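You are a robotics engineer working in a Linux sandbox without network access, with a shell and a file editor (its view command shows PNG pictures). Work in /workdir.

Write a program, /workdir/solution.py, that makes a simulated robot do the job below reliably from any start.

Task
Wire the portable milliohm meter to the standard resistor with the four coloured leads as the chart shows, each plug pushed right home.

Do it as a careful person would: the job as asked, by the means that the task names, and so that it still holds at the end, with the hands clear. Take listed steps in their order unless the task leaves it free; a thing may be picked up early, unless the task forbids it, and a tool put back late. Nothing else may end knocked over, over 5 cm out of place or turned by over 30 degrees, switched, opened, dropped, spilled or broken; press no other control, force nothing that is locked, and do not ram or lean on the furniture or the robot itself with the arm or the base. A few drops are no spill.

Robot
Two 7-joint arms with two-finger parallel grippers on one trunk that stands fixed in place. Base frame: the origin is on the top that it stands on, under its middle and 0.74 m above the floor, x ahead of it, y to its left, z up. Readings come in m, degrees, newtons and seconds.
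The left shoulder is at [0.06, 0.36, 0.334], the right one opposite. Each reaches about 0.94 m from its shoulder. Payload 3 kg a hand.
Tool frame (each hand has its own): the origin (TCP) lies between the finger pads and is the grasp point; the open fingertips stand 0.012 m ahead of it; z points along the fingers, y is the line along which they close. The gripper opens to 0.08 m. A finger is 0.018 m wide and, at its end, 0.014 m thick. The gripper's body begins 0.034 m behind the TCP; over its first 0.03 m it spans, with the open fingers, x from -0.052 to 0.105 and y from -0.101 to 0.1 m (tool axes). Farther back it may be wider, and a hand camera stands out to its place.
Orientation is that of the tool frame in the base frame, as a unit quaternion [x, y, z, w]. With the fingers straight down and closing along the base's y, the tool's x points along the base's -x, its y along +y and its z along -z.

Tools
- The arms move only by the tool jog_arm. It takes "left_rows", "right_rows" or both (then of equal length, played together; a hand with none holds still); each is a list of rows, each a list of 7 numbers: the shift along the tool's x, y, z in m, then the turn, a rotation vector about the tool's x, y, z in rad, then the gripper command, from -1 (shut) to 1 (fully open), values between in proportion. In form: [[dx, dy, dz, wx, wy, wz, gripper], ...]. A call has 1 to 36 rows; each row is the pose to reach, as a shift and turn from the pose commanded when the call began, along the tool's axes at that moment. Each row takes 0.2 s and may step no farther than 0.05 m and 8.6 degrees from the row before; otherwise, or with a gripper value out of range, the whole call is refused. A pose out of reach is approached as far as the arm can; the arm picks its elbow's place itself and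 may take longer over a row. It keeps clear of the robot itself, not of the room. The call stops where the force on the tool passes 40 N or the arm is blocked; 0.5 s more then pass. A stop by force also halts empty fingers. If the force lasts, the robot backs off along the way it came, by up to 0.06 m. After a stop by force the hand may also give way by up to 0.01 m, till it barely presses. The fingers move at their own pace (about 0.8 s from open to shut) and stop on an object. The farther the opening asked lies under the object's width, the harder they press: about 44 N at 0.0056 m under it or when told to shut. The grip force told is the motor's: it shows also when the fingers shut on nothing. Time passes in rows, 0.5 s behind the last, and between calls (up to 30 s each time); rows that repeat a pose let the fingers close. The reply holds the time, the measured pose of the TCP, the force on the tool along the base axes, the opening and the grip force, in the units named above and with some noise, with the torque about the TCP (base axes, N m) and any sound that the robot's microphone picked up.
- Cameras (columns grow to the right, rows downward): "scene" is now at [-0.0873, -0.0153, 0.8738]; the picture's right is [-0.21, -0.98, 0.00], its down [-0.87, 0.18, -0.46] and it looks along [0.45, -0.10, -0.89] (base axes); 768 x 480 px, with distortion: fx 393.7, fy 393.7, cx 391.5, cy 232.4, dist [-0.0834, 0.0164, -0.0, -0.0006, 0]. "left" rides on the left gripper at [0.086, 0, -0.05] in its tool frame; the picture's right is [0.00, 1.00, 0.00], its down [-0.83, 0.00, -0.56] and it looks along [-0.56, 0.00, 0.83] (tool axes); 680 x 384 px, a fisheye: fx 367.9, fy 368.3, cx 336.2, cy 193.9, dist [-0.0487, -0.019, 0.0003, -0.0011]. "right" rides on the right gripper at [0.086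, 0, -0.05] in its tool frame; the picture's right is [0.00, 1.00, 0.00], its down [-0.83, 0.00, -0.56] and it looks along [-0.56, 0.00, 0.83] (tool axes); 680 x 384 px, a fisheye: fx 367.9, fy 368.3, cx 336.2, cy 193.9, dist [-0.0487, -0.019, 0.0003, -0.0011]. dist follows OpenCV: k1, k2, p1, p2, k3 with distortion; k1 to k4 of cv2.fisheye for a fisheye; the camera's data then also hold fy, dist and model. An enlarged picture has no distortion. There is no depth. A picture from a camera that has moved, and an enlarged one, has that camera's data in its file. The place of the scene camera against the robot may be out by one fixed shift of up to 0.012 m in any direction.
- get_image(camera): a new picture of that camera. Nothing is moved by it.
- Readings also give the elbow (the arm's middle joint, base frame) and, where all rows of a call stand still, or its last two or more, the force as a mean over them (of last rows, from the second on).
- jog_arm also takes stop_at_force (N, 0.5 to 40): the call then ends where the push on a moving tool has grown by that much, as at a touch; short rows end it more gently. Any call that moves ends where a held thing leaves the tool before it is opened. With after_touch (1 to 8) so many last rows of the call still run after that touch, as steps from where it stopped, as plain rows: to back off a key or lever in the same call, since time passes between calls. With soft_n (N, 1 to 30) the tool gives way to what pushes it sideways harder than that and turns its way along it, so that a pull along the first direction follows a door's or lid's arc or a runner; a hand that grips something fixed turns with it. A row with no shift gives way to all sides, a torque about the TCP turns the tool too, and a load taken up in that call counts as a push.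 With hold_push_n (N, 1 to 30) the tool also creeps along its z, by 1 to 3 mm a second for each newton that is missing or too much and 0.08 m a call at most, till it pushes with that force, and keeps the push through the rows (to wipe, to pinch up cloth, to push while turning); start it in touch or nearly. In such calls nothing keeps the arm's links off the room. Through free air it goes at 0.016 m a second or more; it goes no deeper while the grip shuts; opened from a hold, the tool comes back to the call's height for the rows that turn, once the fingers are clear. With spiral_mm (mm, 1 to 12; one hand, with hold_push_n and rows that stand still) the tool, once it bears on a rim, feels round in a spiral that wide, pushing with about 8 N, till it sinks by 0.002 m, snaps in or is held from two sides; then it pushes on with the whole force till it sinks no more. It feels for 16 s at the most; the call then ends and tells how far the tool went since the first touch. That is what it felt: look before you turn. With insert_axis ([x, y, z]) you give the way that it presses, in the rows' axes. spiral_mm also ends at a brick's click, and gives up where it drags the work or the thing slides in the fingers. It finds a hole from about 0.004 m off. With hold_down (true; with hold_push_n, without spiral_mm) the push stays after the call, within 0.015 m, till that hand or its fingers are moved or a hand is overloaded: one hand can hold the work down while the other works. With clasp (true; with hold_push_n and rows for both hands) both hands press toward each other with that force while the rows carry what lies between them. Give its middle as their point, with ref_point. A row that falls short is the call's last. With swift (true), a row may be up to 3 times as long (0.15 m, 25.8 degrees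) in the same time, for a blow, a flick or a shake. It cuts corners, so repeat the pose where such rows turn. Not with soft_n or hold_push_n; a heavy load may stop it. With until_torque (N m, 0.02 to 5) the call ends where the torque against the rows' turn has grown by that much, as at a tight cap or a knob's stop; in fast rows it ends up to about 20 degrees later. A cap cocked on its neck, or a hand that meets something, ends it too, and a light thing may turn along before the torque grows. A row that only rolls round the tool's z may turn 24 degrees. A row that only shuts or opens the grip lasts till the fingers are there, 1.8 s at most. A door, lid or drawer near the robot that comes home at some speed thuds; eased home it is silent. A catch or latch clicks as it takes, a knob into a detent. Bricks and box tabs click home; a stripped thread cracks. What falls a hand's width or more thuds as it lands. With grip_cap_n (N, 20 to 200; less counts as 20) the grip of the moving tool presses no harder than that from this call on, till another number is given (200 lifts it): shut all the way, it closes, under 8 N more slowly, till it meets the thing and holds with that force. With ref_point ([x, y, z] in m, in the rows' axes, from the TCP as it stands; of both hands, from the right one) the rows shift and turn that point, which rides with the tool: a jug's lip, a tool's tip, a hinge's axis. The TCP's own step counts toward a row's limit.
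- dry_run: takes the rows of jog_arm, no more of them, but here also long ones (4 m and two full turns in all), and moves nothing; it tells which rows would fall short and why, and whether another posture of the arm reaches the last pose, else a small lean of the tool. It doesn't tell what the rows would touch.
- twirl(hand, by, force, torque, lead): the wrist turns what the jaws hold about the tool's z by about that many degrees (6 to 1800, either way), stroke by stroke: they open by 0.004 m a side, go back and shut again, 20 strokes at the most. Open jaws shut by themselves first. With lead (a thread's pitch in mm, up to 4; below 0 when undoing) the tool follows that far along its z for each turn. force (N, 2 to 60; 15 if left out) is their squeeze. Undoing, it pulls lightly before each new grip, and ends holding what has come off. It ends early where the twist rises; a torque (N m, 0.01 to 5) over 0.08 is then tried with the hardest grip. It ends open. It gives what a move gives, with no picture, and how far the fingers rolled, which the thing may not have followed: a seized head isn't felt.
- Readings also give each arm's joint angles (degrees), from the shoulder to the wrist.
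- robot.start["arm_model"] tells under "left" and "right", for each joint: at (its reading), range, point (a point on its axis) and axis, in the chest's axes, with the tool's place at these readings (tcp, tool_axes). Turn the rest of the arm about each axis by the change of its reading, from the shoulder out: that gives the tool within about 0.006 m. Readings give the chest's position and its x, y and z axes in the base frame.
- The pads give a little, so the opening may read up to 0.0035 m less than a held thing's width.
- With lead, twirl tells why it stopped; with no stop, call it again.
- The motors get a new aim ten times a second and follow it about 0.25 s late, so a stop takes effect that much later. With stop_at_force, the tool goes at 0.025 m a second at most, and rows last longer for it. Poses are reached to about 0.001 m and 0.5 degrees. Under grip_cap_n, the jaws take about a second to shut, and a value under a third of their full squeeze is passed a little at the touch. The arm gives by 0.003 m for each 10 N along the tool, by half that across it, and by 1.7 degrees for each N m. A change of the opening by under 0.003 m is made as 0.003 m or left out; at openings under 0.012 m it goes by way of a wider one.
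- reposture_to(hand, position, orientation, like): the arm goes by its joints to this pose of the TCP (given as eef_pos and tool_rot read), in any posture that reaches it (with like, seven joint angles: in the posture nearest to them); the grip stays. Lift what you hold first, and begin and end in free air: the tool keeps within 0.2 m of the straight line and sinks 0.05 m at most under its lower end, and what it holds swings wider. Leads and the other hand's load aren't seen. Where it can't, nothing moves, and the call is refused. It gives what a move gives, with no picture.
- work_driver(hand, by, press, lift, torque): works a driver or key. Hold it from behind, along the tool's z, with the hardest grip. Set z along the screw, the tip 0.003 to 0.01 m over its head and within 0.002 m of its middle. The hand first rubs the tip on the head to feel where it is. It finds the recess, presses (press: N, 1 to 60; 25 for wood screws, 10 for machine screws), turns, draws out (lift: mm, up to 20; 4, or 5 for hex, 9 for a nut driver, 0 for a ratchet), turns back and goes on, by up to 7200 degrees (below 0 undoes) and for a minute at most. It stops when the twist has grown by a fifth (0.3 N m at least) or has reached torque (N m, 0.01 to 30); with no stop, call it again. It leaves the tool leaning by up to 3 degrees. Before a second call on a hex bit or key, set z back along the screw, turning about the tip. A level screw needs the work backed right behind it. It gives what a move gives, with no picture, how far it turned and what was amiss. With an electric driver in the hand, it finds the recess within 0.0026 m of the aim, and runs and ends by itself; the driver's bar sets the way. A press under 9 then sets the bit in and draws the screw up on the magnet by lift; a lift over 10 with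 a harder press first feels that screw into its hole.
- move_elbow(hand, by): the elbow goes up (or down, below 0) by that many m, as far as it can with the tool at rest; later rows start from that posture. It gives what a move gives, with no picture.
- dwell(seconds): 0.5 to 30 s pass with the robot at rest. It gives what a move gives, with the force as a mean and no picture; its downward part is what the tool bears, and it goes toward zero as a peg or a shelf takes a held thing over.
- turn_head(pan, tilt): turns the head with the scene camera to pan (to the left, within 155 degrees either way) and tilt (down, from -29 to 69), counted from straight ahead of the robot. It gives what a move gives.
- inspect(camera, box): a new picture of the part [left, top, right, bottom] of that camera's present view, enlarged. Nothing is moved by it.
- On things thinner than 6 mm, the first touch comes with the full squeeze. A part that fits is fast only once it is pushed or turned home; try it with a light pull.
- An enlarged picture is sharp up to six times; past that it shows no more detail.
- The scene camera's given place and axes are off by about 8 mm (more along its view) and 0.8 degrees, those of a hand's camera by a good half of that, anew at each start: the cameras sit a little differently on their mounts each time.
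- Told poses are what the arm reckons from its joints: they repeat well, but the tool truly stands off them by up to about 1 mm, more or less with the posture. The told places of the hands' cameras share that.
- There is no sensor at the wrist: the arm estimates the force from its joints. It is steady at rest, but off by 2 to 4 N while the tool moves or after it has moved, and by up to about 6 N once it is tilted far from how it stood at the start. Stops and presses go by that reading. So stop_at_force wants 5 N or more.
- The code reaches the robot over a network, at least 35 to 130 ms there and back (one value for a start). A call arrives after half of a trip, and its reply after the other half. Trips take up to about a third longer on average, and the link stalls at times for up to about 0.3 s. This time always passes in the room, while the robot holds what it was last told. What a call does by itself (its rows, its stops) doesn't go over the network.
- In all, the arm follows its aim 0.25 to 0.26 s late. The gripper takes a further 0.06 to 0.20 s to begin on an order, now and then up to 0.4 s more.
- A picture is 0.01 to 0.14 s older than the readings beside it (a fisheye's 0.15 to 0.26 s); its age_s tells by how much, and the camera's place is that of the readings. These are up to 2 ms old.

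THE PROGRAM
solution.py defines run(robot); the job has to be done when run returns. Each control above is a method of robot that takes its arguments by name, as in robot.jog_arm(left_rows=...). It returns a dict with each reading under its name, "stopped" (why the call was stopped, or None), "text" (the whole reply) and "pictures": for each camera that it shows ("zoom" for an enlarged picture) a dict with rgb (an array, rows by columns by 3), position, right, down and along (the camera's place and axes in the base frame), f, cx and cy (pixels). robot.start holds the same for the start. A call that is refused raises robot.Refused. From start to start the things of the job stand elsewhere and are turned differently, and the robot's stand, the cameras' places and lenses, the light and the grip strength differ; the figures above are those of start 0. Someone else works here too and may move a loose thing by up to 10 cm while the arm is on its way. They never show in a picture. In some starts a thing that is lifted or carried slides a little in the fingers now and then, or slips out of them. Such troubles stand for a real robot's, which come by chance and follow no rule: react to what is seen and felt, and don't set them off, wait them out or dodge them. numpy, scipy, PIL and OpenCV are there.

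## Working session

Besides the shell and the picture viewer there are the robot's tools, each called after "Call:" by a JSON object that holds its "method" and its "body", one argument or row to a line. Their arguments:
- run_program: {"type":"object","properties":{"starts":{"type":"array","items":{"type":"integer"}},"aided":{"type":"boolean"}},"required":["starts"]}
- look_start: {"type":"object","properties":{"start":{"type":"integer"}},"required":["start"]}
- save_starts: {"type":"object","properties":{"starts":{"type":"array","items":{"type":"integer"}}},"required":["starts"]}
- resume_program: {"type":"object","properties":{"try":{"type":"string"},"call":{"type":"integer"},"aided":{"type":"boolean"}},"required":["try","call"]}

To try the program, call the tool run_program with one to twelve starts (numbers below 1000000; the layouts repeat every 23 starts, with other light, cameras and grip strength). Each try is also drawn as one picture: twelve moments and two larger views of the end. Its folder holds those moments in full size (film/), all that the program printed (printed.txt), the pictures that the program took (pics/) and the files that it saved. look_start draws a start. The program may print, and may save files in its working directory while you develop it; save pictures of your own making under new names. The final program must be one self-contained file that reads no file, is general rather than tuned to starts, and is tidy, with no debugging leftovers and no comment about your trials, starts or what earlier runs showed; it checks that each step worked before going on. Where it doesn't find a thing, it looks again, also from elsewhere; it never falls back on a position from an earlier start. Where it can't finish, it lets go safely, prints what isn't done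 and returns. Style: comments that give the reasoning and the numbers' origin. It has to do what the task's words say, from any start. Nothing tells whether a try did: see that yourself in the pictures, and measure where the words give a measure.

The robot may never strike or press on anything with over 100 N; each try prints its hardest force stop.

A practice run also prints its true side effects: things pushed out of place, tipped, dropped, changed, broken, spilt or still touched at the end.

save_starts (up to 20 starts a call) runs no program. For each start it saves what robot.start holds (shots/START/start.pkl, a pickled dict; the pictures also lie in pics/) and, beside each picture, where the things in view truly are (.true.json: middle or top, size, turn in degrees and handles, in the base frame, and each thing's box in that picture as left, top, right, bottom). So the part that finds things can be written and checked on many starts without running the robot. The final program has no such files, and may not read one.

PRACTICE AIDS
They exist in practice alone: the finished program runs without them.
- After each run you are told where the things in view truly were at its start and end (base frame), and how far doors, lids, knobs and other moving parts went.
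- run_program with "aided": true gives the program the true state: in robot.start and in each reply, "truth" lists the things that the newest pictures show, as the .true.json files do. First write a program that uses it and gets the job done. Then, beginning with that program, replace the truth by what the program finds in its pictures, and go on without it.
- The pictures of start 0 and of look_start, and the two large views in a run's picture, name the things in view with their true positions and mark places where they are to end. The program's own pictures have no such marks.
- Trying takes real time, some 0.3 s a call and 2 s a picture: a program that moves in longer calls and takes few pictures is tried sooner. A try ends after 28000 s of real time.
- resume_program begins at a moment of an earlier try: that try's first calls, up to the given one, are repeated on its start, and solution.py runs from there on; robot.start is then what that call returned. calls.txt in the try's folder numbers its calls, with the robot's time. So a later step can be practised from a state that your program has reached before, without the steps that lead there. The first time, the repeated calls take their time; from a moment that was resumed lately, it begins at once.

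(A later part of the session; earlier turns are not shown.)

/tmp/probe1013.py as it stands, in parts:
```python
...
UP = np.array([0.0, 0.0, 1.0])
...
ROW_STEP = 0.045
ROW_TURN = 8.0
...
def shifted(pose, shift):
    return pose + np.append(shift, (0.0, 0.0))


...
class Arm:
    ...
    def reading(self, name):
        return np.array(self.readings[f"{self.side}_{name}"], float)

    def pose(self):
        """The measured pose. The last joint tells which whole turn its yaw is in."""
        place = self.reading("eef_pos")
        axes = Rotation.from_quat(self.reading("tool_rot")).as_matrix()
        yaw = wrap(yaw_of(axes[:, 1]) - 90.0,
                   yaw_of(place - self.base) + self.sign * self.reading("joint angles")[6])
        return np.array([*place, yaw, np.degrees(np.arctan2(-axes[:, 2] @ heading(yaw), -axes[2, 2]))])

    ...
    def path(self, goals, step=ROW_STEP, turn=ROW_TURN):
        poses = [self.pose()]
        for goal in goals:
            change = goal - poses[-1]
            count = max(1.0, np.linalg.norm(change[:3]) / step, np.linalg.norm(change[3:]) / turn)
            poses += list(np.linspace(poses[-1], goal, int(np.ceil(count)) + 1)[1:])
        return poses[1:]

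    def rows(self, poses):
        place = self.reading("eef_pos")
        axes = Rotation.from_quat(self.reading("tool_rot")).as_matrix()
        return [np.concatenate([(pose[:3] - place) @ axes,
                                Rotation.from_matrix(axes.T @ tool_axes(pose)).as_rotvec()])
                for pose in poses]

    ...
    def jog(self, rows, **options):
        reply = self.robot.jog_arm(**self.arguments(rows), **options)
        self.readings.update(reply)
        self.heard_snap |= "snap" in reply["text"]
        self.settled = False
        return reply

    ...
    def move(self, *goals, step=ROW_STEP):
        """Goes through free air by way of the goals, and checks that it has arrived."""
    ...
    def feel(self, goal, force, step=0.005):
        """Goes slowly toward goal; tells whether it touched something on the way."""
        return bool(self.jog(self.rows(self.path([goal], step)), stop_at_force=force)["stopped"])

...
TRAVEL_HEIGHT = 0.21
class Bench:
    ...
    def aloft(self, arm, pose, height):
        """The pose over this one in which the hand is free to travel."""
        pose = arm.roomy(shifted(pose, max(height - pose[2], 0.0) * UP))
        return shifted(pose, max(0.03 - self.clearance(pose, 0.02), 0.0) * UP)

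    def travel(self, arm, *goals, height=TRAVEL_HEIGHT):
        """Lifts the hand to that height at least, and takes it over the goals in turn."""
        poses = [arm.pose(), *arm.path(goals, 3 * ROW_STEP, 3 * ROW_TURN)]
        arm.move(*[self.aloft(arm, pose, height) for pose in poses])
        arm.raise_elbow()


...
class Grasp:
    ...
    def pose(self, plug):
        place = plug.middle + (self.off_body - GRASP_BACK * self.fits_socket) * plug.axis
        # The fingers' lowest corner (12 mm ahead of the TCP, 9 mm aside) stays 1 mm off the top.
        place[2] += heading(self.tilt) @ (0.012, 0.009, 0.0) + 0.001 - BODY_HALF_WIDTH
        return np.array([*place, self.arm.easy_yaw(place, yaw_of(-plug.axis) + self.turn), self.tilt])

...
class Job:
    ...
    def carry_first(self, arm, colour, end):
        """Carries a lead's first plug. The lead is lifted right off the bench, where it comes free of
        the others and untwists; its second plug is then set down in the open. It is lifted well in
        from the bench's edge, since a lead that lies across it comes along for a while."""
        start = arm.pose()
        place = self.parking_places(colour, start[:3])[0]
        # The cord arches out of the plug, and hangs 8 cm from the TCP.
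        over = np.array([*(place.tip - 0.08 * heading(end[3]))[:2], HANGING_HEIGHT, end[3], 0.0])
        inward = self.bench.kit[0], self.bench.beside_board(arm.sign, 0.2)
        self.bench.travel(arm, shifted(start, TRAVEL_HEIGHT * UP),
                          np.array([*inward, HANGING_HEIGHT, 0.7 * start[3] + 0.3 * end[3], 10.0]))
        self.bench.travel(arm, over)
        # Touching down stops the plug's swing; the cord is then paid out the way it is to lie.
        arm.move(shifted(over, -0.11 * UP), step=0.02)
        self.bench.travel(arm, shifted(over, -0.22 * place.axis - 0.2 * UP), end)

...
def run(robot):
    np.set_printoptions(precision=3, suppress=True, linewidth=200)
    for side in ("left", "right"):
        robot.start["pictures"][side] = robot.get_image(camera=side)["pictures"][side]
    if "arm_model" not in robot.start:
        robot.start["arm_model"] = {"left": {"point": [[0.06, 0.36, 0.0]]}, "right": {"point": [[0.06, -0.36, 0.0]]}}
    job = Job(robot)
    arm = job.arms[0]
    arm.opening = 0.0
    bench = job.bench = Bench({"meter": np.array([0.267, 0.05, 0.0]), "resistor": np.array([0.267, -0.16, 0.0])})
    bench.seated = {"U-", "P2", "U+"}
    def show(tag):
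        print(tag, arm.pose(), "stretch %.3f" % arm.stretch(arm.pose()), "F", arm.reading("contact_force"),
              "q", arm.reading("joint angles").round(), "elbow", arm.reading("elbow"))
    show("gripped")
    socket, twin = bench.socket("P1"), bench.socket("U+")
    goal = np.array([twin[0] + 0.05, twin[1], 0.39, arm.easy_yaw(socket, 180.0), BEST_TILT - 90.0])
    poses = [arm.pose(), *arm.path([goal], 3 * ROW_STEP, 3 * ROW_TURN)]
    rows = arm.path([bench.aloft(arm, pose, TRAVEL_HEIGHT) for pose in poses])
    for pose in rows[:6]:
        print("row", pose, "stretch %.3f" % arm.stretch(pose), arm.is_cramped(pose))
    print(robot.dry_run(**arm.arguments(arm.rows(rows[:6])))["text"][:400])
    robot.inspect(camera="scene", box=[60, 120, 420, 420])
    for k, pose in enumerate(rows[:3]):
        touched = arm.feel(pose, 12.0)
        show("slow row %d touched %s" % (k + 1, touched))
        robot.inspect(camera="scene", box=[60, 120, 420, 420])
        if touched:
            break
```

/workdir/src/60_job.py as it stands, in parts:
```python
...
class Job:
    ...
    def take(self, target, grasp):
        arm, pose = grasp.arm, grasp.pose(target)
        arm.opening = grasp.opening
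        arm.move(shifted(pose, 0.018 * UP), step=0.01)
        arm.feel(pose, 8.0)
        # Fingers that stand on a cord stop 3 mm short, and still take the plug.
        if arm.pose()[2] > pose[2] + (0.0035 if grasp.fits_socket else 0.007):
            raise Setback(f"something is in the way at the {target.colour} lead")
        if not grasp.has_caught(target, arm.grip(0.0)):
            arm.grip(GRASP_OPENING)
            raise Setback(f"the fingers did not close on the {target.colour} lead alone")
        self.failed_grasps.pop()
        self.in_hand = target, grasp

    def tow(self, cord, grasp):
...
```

Call:
{"method": "resume_program", "body": {
  "try": "042_start1013",
  "call": 251,
  "aided": true
}}

```text
start 1013: the program ran to its end; ended at 411 s after 10 calls; force stops 0; side effects: kelvin yellow lead b is still touched; picture: runs/044_start1013/film.png
truly, at the start (base frame, m): yellow test lead middle [0.439, 0.466, 0.009]; yellow banana plug middle [0.286, 0.465, 0.006], turned -83.0 degrees; yellow banana plug middle [0.291, 0.426, 0.006], turned -83.0 degrees; red test lead middle [0.399, 0.436, 0.003]; red banana plug middle [0.262, 0.364, 0.006], turned -55.0 degrees; red banana plug middle [0.285, 0.332, 0.006], turned -55.0 degrees; black test lead middle [0.314, -0.483, 0.003]; black banana plug middle [0.172, -0.421, 0.006], turned -106.0 degrees; black banana plug middle [0.161, -0.459, 0.006], turned -106.0 degrees; green test lead middle [0.391, -0.608, 0.003]; green banana plug middle [0.252, -0.539, 0.006], turned -109.0 degrees; green banana plug middle [0.239, -0.577, 0.006], turned -109.0 degrees; wiring chart middle [0.592, -0.003, 0.133], turned -89.0 degrees; notebook middle [0.585, 0.405, 0.007],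 turned 2.0 degrees; portable milliohm meter middle [0.267, 0.05, 0.04], turned -90.0 degrees; four-wire kit board middle [0.322, -0.04, 0.006], turned -90.0 degrees
truly, at the end (base frame, m): yellow test lead middle [0.165, 0.165, 0.069]; yellow banana plug middle [0.232, 0.072, 0.075], turned 90.0 degrees; yellow banana plug middle [0.271, 0.326, 0.122], turned 154.0 degrees; red test lead middle [0.399, 0.436, 0.003]; red banana plug middle [0.262, 0.364, 0.006], turned -55.0 degrees; red banana plug middle [0.285, 0.332, 0.006], turned -55.0 degrees; black test lead middle [0.316, -0.467, 0.003]; black banana plug middle [0.174, -0.422, 0.006], turned -88.0 degrees; black banana plug middle [0.158, -0.458, 0.006], turned -106.0 degrees; green test lead middle [0.184, -0.081, 0.083]; green banana plug middle [0.239, -0.2, 0.075], turned 88.0 degrees; green banana plug middle [0.232, 0.028, 0.075], turned -89.0 degrees; portable milliohm meter middle [0.267, 0.05, 0.04], turned -90.0 degrees; notebook middle [0.585, 0.405, 0.007], turned 2.0 degrees; four-wire kit board middle [0.322, -0.04, 0.006], turned -90.0 degrees
gripped [ 0.227  0.348  0.015 63.785 50.104] stretch 0.244 F [-0.9 -1.1 -0.4] q [ 25.  26. -38. 164.  62.  61. -15.] elbow [0.26  0.32  0.589]
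row [ 0.245  0.347  0.054 63.785 50.104] stretch 0.241 False
row [ 0.263  0.346  0.093 63.785 50.104] stretch 0.245 False
row [ 0.281  0.344  0.132 63.785 50.104] stretch 0.255 False
row [ 0.299  0.343  0.171 63.785 50.104] stretch 0.271 False
row [ 0.317  0.342  0.21  63.785 50.104] stretch 0.291 False
row [ 0.314  0.33   0.21  56.398 47.374] stretch 0.294 False
every row is in reach
slow row 1 touched False [ 0.245  0.347  0.055 63.697 50.13 ] stretch 0.241 F [-0.8 -2.2 -2.1] q [ 29.  14. -45. 166.  51.  60.  -4.] elbow [0.205 0.346 0.626]
slow row 2 touched False [ 0.263  0.346  0.093 63.785 50.104] stretch 0.245 F [-0.6 -3.  -2.6] q [ 30.   1. -49. 167.  39.  60.  10.] elbow [0.143 0.385 0.649]
slow row 3 touched False [ 0.281  0.345  0.133 63.801 49.935] stretch 0.254 F [-0.6 -1.2 -1. ] q [ 28. -12. -51. 167.  27.  62.  22.] elbow [0.08  0.422 0.654]
```

```bash
cd /workdir; cp solution.py /tmp/probe1013.py; cp /tmp/solution_042.py solution.py; cmp solution.py runs/042_start1013/solution.py && echo "final file restored"; ls runs/044_start1013/pics; cat runs/044_start1013/printed.txt
```

```text
final file restored
294_left.json
294_left.png
295_right.json
295_right.png
297_zoom.json
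297_zoom.png
299_zoom.json
299_zoom.png
301_zoom.json
301_zoom.png
303_zoom.json
303_zoom.png
gripped [ 0.227  0.348  0.015 63.785 50.104] stretch 0.244 F [-0.9 -1.1 -0.4] q [ 25.  26. -38. 164.  62.  61. -15.] elbow [0.26  0.32  0.589]
row [ 0.245  0.347  0.054 63.785 50.104] stretch 0.241 False
row [ 0.263  0.346  0.093 63.785 50.104] stretch 0.245 False
row [ 0.281  0.344  0.132 63.785 50.104] stretch 0.255 False
row [ 0.299  0.343  0.171 63.785 50.104] stretch 0.271 False
row [ 0.317  0.342  0.21  63.785 50.104] stretch 0.291 False
row [ 0.314  0.33   0.21  56.398 47.374] stretch 0.294 False
every row is in reach
slow row 1 touched False [ 0.245  0.347  0.055 63.697 50.13 ] stretch 0.241 F [-0.8 -2.2 -2.1] q [ 29.  14. -45. 166.  51.  60.  -4.] elbow [0.205 0.346 0.626]
slow row 2 touched False [ 0.263  0.346  0.093 63.785 50.104] stretch 0.245 F [-0.6 -3.  -2.6] q [ 30.   1. -49. 167.  39.  60.  10.] elbow [0.143 0.385 0.649]
slow row 3 touched False [ 0.281  0.345  0.133 63.801 49.935] stretch 0.254 F [-0.6 -1.2 -1. ] q [ 28. -12. -51. 167.  27.  62.  22.] elbow [0.08  0.422 0.654]
```

```bash
cd /workdir; cmp solution.py /tmp/solution_042.py && echo same; python3 - <<'EOF'
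s=open('/tmp/probe1013.py').read()
s=s[:s.index('    for pose in rows[:6]:\n')]
s+='''    start = arm.pose()
    top = bench.aloft(arm, start, TRAVEL_HEIGHT)
    for step in (0.045, 0.045, 0.03, 0.02, 0.02):
        reply = arm.jog(arm.rows(arm.path([top], step)))
        show("step %.3f stopped %s:" % (step, (reply["stopped"] or "no")[:90]))
        print("   torque", arm.reading("wrist_torque"), [l for l in reply["text"].splitlines() if "heard" in l])
        arm.feel(start, 8.0, 0.02)
        show("   back")
'''
open('/workdir/solution.py','w').write(s)
EOF
```

```text
same
```

Call:
{"method": "resume_program", "body": {
  "try": "042_start1013",
  "call": 251,
  "aided": true
}}

```text
start 1013: the program ran to its end; ended at 452 s after 12 calls; force stops 1, the hardest at 40 N; side effects: kelvin yellow lead b is still touched; picture: runs/045_start1013/film.png
truly, at the start (base frame, m): yellow test lead middle [0.439, 0.466, 0.009]; yellow banana plug middle [0.286, 0.465, 0.006], turned -83.0 degrees; yellow banana plug middle [0.291, 0.426, 0.006], turned -83.0 degrees; red test lead middle [0.399, 0.436, 0.003]; red banana plug middle [0.262, 0.364, 0.006], turned -55.0 degrees; red banana plug middle [0.285, 0.332, 0.006], turned -55.0 degrees; black test lead middle [0.314, -0.483, 0.003]; black banana plug middle [0.172, -0.421, 0.006], turned -106.0 degrees; black banana plug middle [0.161, -0.459, 0.006], turned -106.0 degrees; green test lead middle [0.391, -0.608, 0.003]; green banana plug middle [0.252, -0.539, 0.006], turned -109.0 degrees; green banana plug middle [0.239, -0.577, 0.006], turned -109.0 degrees; wiring chart middle [0.592, -0.003, 0.133], turned -89.0 degrees; notebook middle [0.585, 0.405, 0.007], turned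 2.0 degrees; portable milliohm meter middle [0.267, 0.05, 0.04], turned -90.0 degrees; four-wire kit board middle [0.322, -0.04, 0.006], turned -90.0 degrees
truly, at the end (base frame, m): yellow test lead middle [0.134, 0.144, 0.037]; yellow banana plug middle [0.232, 0.073, 0.075], turned 90.0 degrees; yellow banana plug middle [0.219, 0.33, 0.006], turned 154.0 degrees; red test lead middle [0.399, 0.436, 0.003]; red banana plug middle [0.262, 0.364, 0.006], turned -55.0 degrees; red banana plug middle [0.285, 0.332, 0.006], turned -55.0 degrees; black test lead middle [0.316, -0.467, 0.003]; black banana plug middle [0.174, -0.422, 0.006], turned -88.0 degrees; black banana plug middle [0.158, -0.458, 0.006], turned -106.0 degrees; green test lead middle [0.184, -0.081, 0.083]; green banana plug middle [0.239, -0.2, 0.075], turned 87.0 degrees; green banana plug middle [0.232, 0.028, 0.075], turned -88.0 degrees; portable milliohm meter middle [0.267, 0.05, 0.04], turned -90.0 degrees; notebook middle [0.585, 0.405, 0.007], turned 2.0 degrees; four-wire kit board middle [0.322, -0.04, 0.006], turned -90.0 degrees
gripped [ 0.227  0.348  0.015 63.785 50.104] stretch 0.244 F [-0.9 -1.1 -0.4] q [ 25.  26. -38. 164.  62.  61. -15.] elbow [0.26  0.32  0.589]
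step 0.045 stopped stopped in row 2 (left hand): the force on the tool passed its limit at 40 N (the readings: [ 0.227  0.348  0.016 63.785 50.104] stretch 0.244 F [-0.5  0.2  0.2] q [ 26.  26. -38. 164.  62.  61. -14.] elbow [0.259 0.321 0.59 ]
   torque [ 0.18  0.07 -0.02] []
   back [ 0.227  0.348  0.016 63.63  50.164] stretch 0.245 F [-1.2  0.   4. ] q [ 25.  26. -38. 164.  62.  61. -14.] elbow [0.26  0.321 0.589]
step 0.045 stopped no: [ 0.316  0.342  0.21  63.96  50.093] stretch 0.291 F [ 0.1 -0.4  0.7] q [ 23. -24. -45. 161.  21.  72.  37.] elbow [0.017 0.442 0.647]
   torque [ 0.28  0.11 -0.06] []
   back [ 0.227  0.348  0.016 63.817 49.881] stretch 0.243 F [ 1.2 -0.7  1.5] q [ 27.  26. -39. 164.  63.  61. -15.] elbow [0.26  0.315 0.589]
step 0.030 stopped no: [ 0.317  0.343  0.211 63.856 50.289] stretch 0.292 F [-0.4 -0.5 -2. ] q [ 26. -24. -47. 161.  20.  73.  38.] elbow [0.017 0.448 0.646]
   torque [0.08 0.19 0.11] []
   back [ 0.227  0.348  0.016 63.733 50.32 ] stretch 0.245 F [-1.3 -0.5 -0.3] q [ 29.  28. -40. 163.  64.  63. -16.] elbow [0.263 0.31  0.585]
step 0.020 stopped no: [ 0.317  0.342  0.211 63.823 49.942] stretch 0.291 F [-0.2 -2.  -0.5] q [ 26. -25. -48. 161.  20.  72.  39.] elbow [0.013 0.451 0.644]
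   torque [0.17 0.05 0.04] []
   back [ 0.227  0.348  0.016 63.964 50.31 ] stretch 0.244 F [ 0.4 -0.8  3.2] q [ 31.  28. -42. 163.  64.  64. -16.] elbow [0.263 0.303 0.583]
step 0.020 stopped no: [ 0.317  0.341  0.209 63.405 50.04 ] stretch 0.292 F [ 1.2 -3.2 -3.5] q [ 29. -25. -51. 161.  18.  72.  40.] elbow [0.014 0.459 0.642]
   torque [0.09 0.24 0.04] []
   back [ 0.228  0.348  0.016 63.848 49.854] stretch 0.244 F [-1.  -1.4  0.9] q [ 34.  29. -44. 163.  66.  65. -17.] elbow [0.264 0.293 0.58 ]
```

```bash
cd /workdir; cp solution.py /tmp/probe1013b.py; cp /tmp/solution_042.py solution.py; cmp solution.py runs/042_start1013/solution.py && echo "final file restored"
```

```text
final file restored
```

```bash
cd /workdir; python3 - <<'EOF'
s=open('/tmp/probe1013.py').read()
s=s[:s.index('    poses = [arm.pose(), *arm.path([goal], 3 * ROW_STEP, 3 * ROW_TURN)]\n')]
s+='''    arm.move(shifted(arm.pose(), 0.01 * UP), step=0.005)
    show("eased off")
    bench.travel(arm, goal)
    show("carried")
'''
open('/workdir/solution.py','w').write(s)
EOF
tail -8 solution.py
```

```text
              "q", arm.reading("joint angles").round(), "elbow", arm.reading("elbow"))
    show("gripped")
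    socket, twin = bench.socket("P1"), bench.socket("U+")
    goal = np.array([twin[0] + 0.05, twin[1], 0.39, arm.easy_yaw(socket, 180.0), BEST_TILT - 90.0])
    arm.move(shifted(arm.pose(), 0.01 * UP), step=0.005)
    show("eased off")
    bench.travel(arm, goal)
    show("carried")
```

Call:
{"method": "resume_program", "body": {
  "try": "042_start1013",
  "call": 251,
  "aided": true
}}

```text
start 1013: the program ran to its end; ended at 416 s after 6 calls; force stops 0; side effects: kelvin yellow lead b is still touched; picture: runs/046_start1013/film.png
truly, at the start (base frame, m): yellow test lead middle [0.439, 0.466, 0.009]; yellow banana plug middle [0.286, 0.465, 0.006], turned -83.0 degrees; yellow banana plug middle [0.291, 0.426, 0.006], turned -83.0 degrees; red test lead middle [0.399, 0.436, 0.003]; red banana plug middle [0.262, 0.364, 0.006], turned -55.0 degrees; red banana plug middle [0.285, 0.332, 0.006], turned -55.0 degrees; black test lead middle [0.314, -0.483, 0.003]; black banana plug middle [0.172, -0.421, 0.006], turned -106.0 degrees; black banana plug middle [0.161, -0.459, 0.006], turned -106.0 degrees; green test lead middle [0.391, -0.608, 0.003]; green banana plug middle [0.252, -0.539, 0.006], turned -109.0 degrees; green banana plug middle [0.239, -0.577, 0.006], turned -109.0 degrees; wiring chart middle [0.592, -0.003, 0.133], turned -89.0 degrees; notebook middle [0.585, 0.405, 0.007], turned 2.0 degrees; portable milliohm meter middle [0.267, 0.05, 0.04], turned -90.0 degrees; four-wire kit board middle [0.322, -0.04, 0.006], turned -90.0 degrees
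truly, at the end (base frame, m): yellow test lead middle [0.241, 0.12, 0.17]; yellow banana plug middle [0.232, 0.073, 0.075], turned 90.0 degrees; yellow banana plug middle [0.271, 0.074, 0.367], turned -90.0 degrees; red test lead middle [0.399, 0.436, 0.003]; red banana plug middle [0.262, 0.364, 0.006], turned -55.0 degrees; red banana plug middle [0.285, 0.332, 0.006], turned -55.0 degrees; black test lead middle [0.316, -0.467, 0.003]; black banana plug middle [0.174, -0.422, 0.006], turned -88.0 degrees; black banana plug middle [0.158, -0.458, 0.006], turned -106.0 degrees; green test lead middle [0.184, -0.081, 0.083]; green banana plug middle [0.239, -0.2, 0.075], turned 88.0 degrees; green banana plug middle [0.232, 0.028, 0.075], turned -89.0 degrees; portable milliohm meter middle [0.267, 0.05, 0.04], turned -90.0 degrees; four-wire kit board middle [0.322, -0.04, 0.006], turned -90.0 degrees; standard resistor middle [0.267, -0.16, 0.04], turned -90.0 degrees; wiring chart middle [0.592, -0.003, 0.133], turned -89.0 degrees
gripped [ 0.227  0.348  0.015 63.785 50.104] stretch 0.244 F [-0.9 -1.1 -0.4] q [ 25.  26. -38. 164.  62.  61. -15.] elbow [0.26  0.32  0.589]
eased off [ 0.227  0.348  0.025 63.785 50.104] stretch 0.240 F [-2.3 -2.5  0.1] q [ 26.  23. -39. 165.  60.  60. -12.] elbow [0.247 0.326 0.6  ]
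carried [   0.281    0.073    0.39  -180.401  -39.878] stretch 0.460 F [-1.9 -2.7 -0.5] q [  48.  -16.   -9.  128.   22.  100. -143.] elbow [0.064 0.375 0.66 ]
```

```bash
cd /workdir; cp /tmp/solution_042.py solution.py; cmp solution.py runs/042_start1013/solution.py && echo "final file restored"; for s in 1022; do echo "== $s"; awk '{k=substr($4,1,1); if($4=="dry_run")k="D"; if($4=="dwell")k="w"; if(k=="w"){p=$2;next}; if(k=="D"||k=="r")printf " %s",$1; if(k=="j")printf " %.1f",$2-p; else printf "%s",k; p=$2} END {print ""}' runs/042_start$s/calls.txt; done; awk '$4=="dry_run"{d=$1} $4=="inspect" && $1==d+3{printf "%s ",$1}' runs/042_start1021/calls.txt
```

```text
final file restored
== 1022
 0.8 0.8 3r 0.7 0.8 6r 7r 8r 1.2g 12D 3.0g 16D 3.0g 20D 1.6g 1.6 1.1 26r 27r 28r 29rg 32D 3.0g 36D 3.0g 40D 1.6g 1.4 45r 46r 47r 48r 0.8i 2.0i 55r 56r 1.2g 1.3g 1.5g 66r 67r 1.2g 2.0g 1.6g 5.6 78D 8.1i 2.0 1.4 1.2 2.9 86D 7.4 1.4 5.9 1.5 2.4 2.0 93r 1.2g 1.4g 2.2g 5.3 104D 7.6i 1.2 1.6 1.4 3.0 112D 7.5 1.6 1.2 1.0 1.8 1.9 119r 1.2g 1.2g 2.2g 5.7 130D 7.4i 1.3 1.4 1.2 4.3 2.8 2.5 3.6 1.0 142r 143r 1.2 0.8iii 1.2 2.6 3.2 2.0i 0.8 2.3 1.8 1.8 1.9 0.8 1.6 0.8 1.0i 9.5 1.0 170r 171r 172r 1.3i 2.0i 179r 1.2g 1.2g 1.6g 4.3 190D 7.8i 1.3 1.7 1.2 4.7 3.1 0.9 200r 1.0 0.8iii 1.9i 0.8 1.5 1.3iii 1.8i 0.9 1.4 1.2iii 1.9i 0.9 1.1 1.3iii 2.0i 0.9 1.1 1.2iii 1.8i 0.8 1.1 1.2iii 1.9i 0.8 1.1 1.3iii 1.8i 0.9 1.2 1.2iii 2.1i 0.8 1.4 1.2iii 1.8i 0.8 1.2 1.7 1.2 1.8 1.7 297r 4.6 299D 7.5 1.4 1.2 0.8 1.6 2.1 306r 1.3i 2.0i 313r 2.0g 1.3g 2.2g 5.8 324D 7.0i 1.3 1.4 1.2 3.0 2.8 3.0 0.8 335r 1.0 0.8iii 1.8i 0.8 2.2 1.8 1.8 1.8 0.8 1.7 1.6 0.8i 9.5 358r 359r 1.0 361ri 1.8i 1.5 368r 1.2g 1.2g 1.4g 3.8 379D 6.8i 1.3 2.1 1.3 4.6 4.6m 1.8 4.0 0.8 392r 1.5 0.8iii 1.8i 0.8 2.0 2.1 1.8 0.8 1.7 0.8 0.9i 9.5 1.1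 415r 416ri 1.7i 2.1 423r 1.2g 1.2g 2.2g 4.2 434D 8.3i 1.3 1.7 1.2 4.8 3.1 1.6 444r 1.1 0.8iii 1.9i 0.8 2.0 1.8 1.8 1.8 0.8 1.6 0.8 1.2i 9.5 1.0 468r 469r 1.0 471ri 1.8i 477r 1.2g 1.3g 1.4g 2.8 488D 7.1i 1.3 1.4 1.2 3.9 4.1 2.5 3.8 1.0 500r 501r 1.5 0.8iii 1.7i 0.9 2.0 2.1 1.8 0.8 1.6 0.8 1.1i 9.5 1.0 524r 525r 526ri 1.8i 532r 1.2g 1.3g 1.4g 5.5 543D 7.7i 1.2 1.4 1.2 4.8 4.1 1.0 553r 1.2 0.8iii 1.8i 0.8 2.3 1.6 1.8 1.8 0.8 1.6 0.8 1.2i 9.5 576r 577r 1.2 579ri 2.7i 2.1 586r 1.2g 1.4g 1.5g 2.9 597D 6.8i 1.3 1.3 1.4 4.1 4.4m 1.9 4.0 1.0 610r 1.5 0.8iii 2.7 1.0iii 2.2i 0.8 2.2 1.7 1.8 1.9 0.9 1.6 0.8 1.0i 9.6 1.1 640r 641ri 2.0i 2.1 648r 1.2g 1.2g 2.2g 3.4 659D 6.9i 1.3 1.3 1.7 4.1 667D 7.6 1.4 1.2 0.8 1.6 2.6 674r 1.2g 1.3g 1.4g 5.7 685D 7.1i 1.3 1.4 1.4 3.6 693D 7.6 1.6 5.8 0.8 1.8 2.6 700r 1.7g 1.5g 2.1g 5.1 711D 7.2i 1.3 1.4 1.4 4.7 4.0 1.0 721r 1.8 0.8iii 1.7i 0.8 2.0 2.4 1.8 0.9 1.7 0.8 1.0i 9.5 1.0 744r 1.9 746ri 2.0i 1.2 753r 754r
81 112 138 225 281 338 370 426 481 538 715 836 955 1238 1264 1319 1368 1399 1448 
```

```bash
cd /workdir; python3 - <<'EOF'
p='src/60_job.py'
s=open(p).read()
old='''        self.failed_grasps.pop()
        self.in_hand = target, grasp
'''
new=old+'''        # A brisk start straight off the bench can trip the force stop of a folded arm.
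        arm.move(shifted(arm.pose(), 0.01 * UP), step=0.005)
'''
if new not in s:
    assert s.count(old)==1
    open(p,'w').write(s.replace(old,new))
EOF
bash dev/mk.sh final; diff /tmp/solution_042.py solution.py; cp solution.py /tmp/solution_047.py
```

```text
1584 solution.py
1204a1205,1206
>         # A brisk start straight off the bench can trip the force stop of a folded arm.
>         arm.move(shifted(arm.pose(), 0.01 * UP), step=0.005)
```

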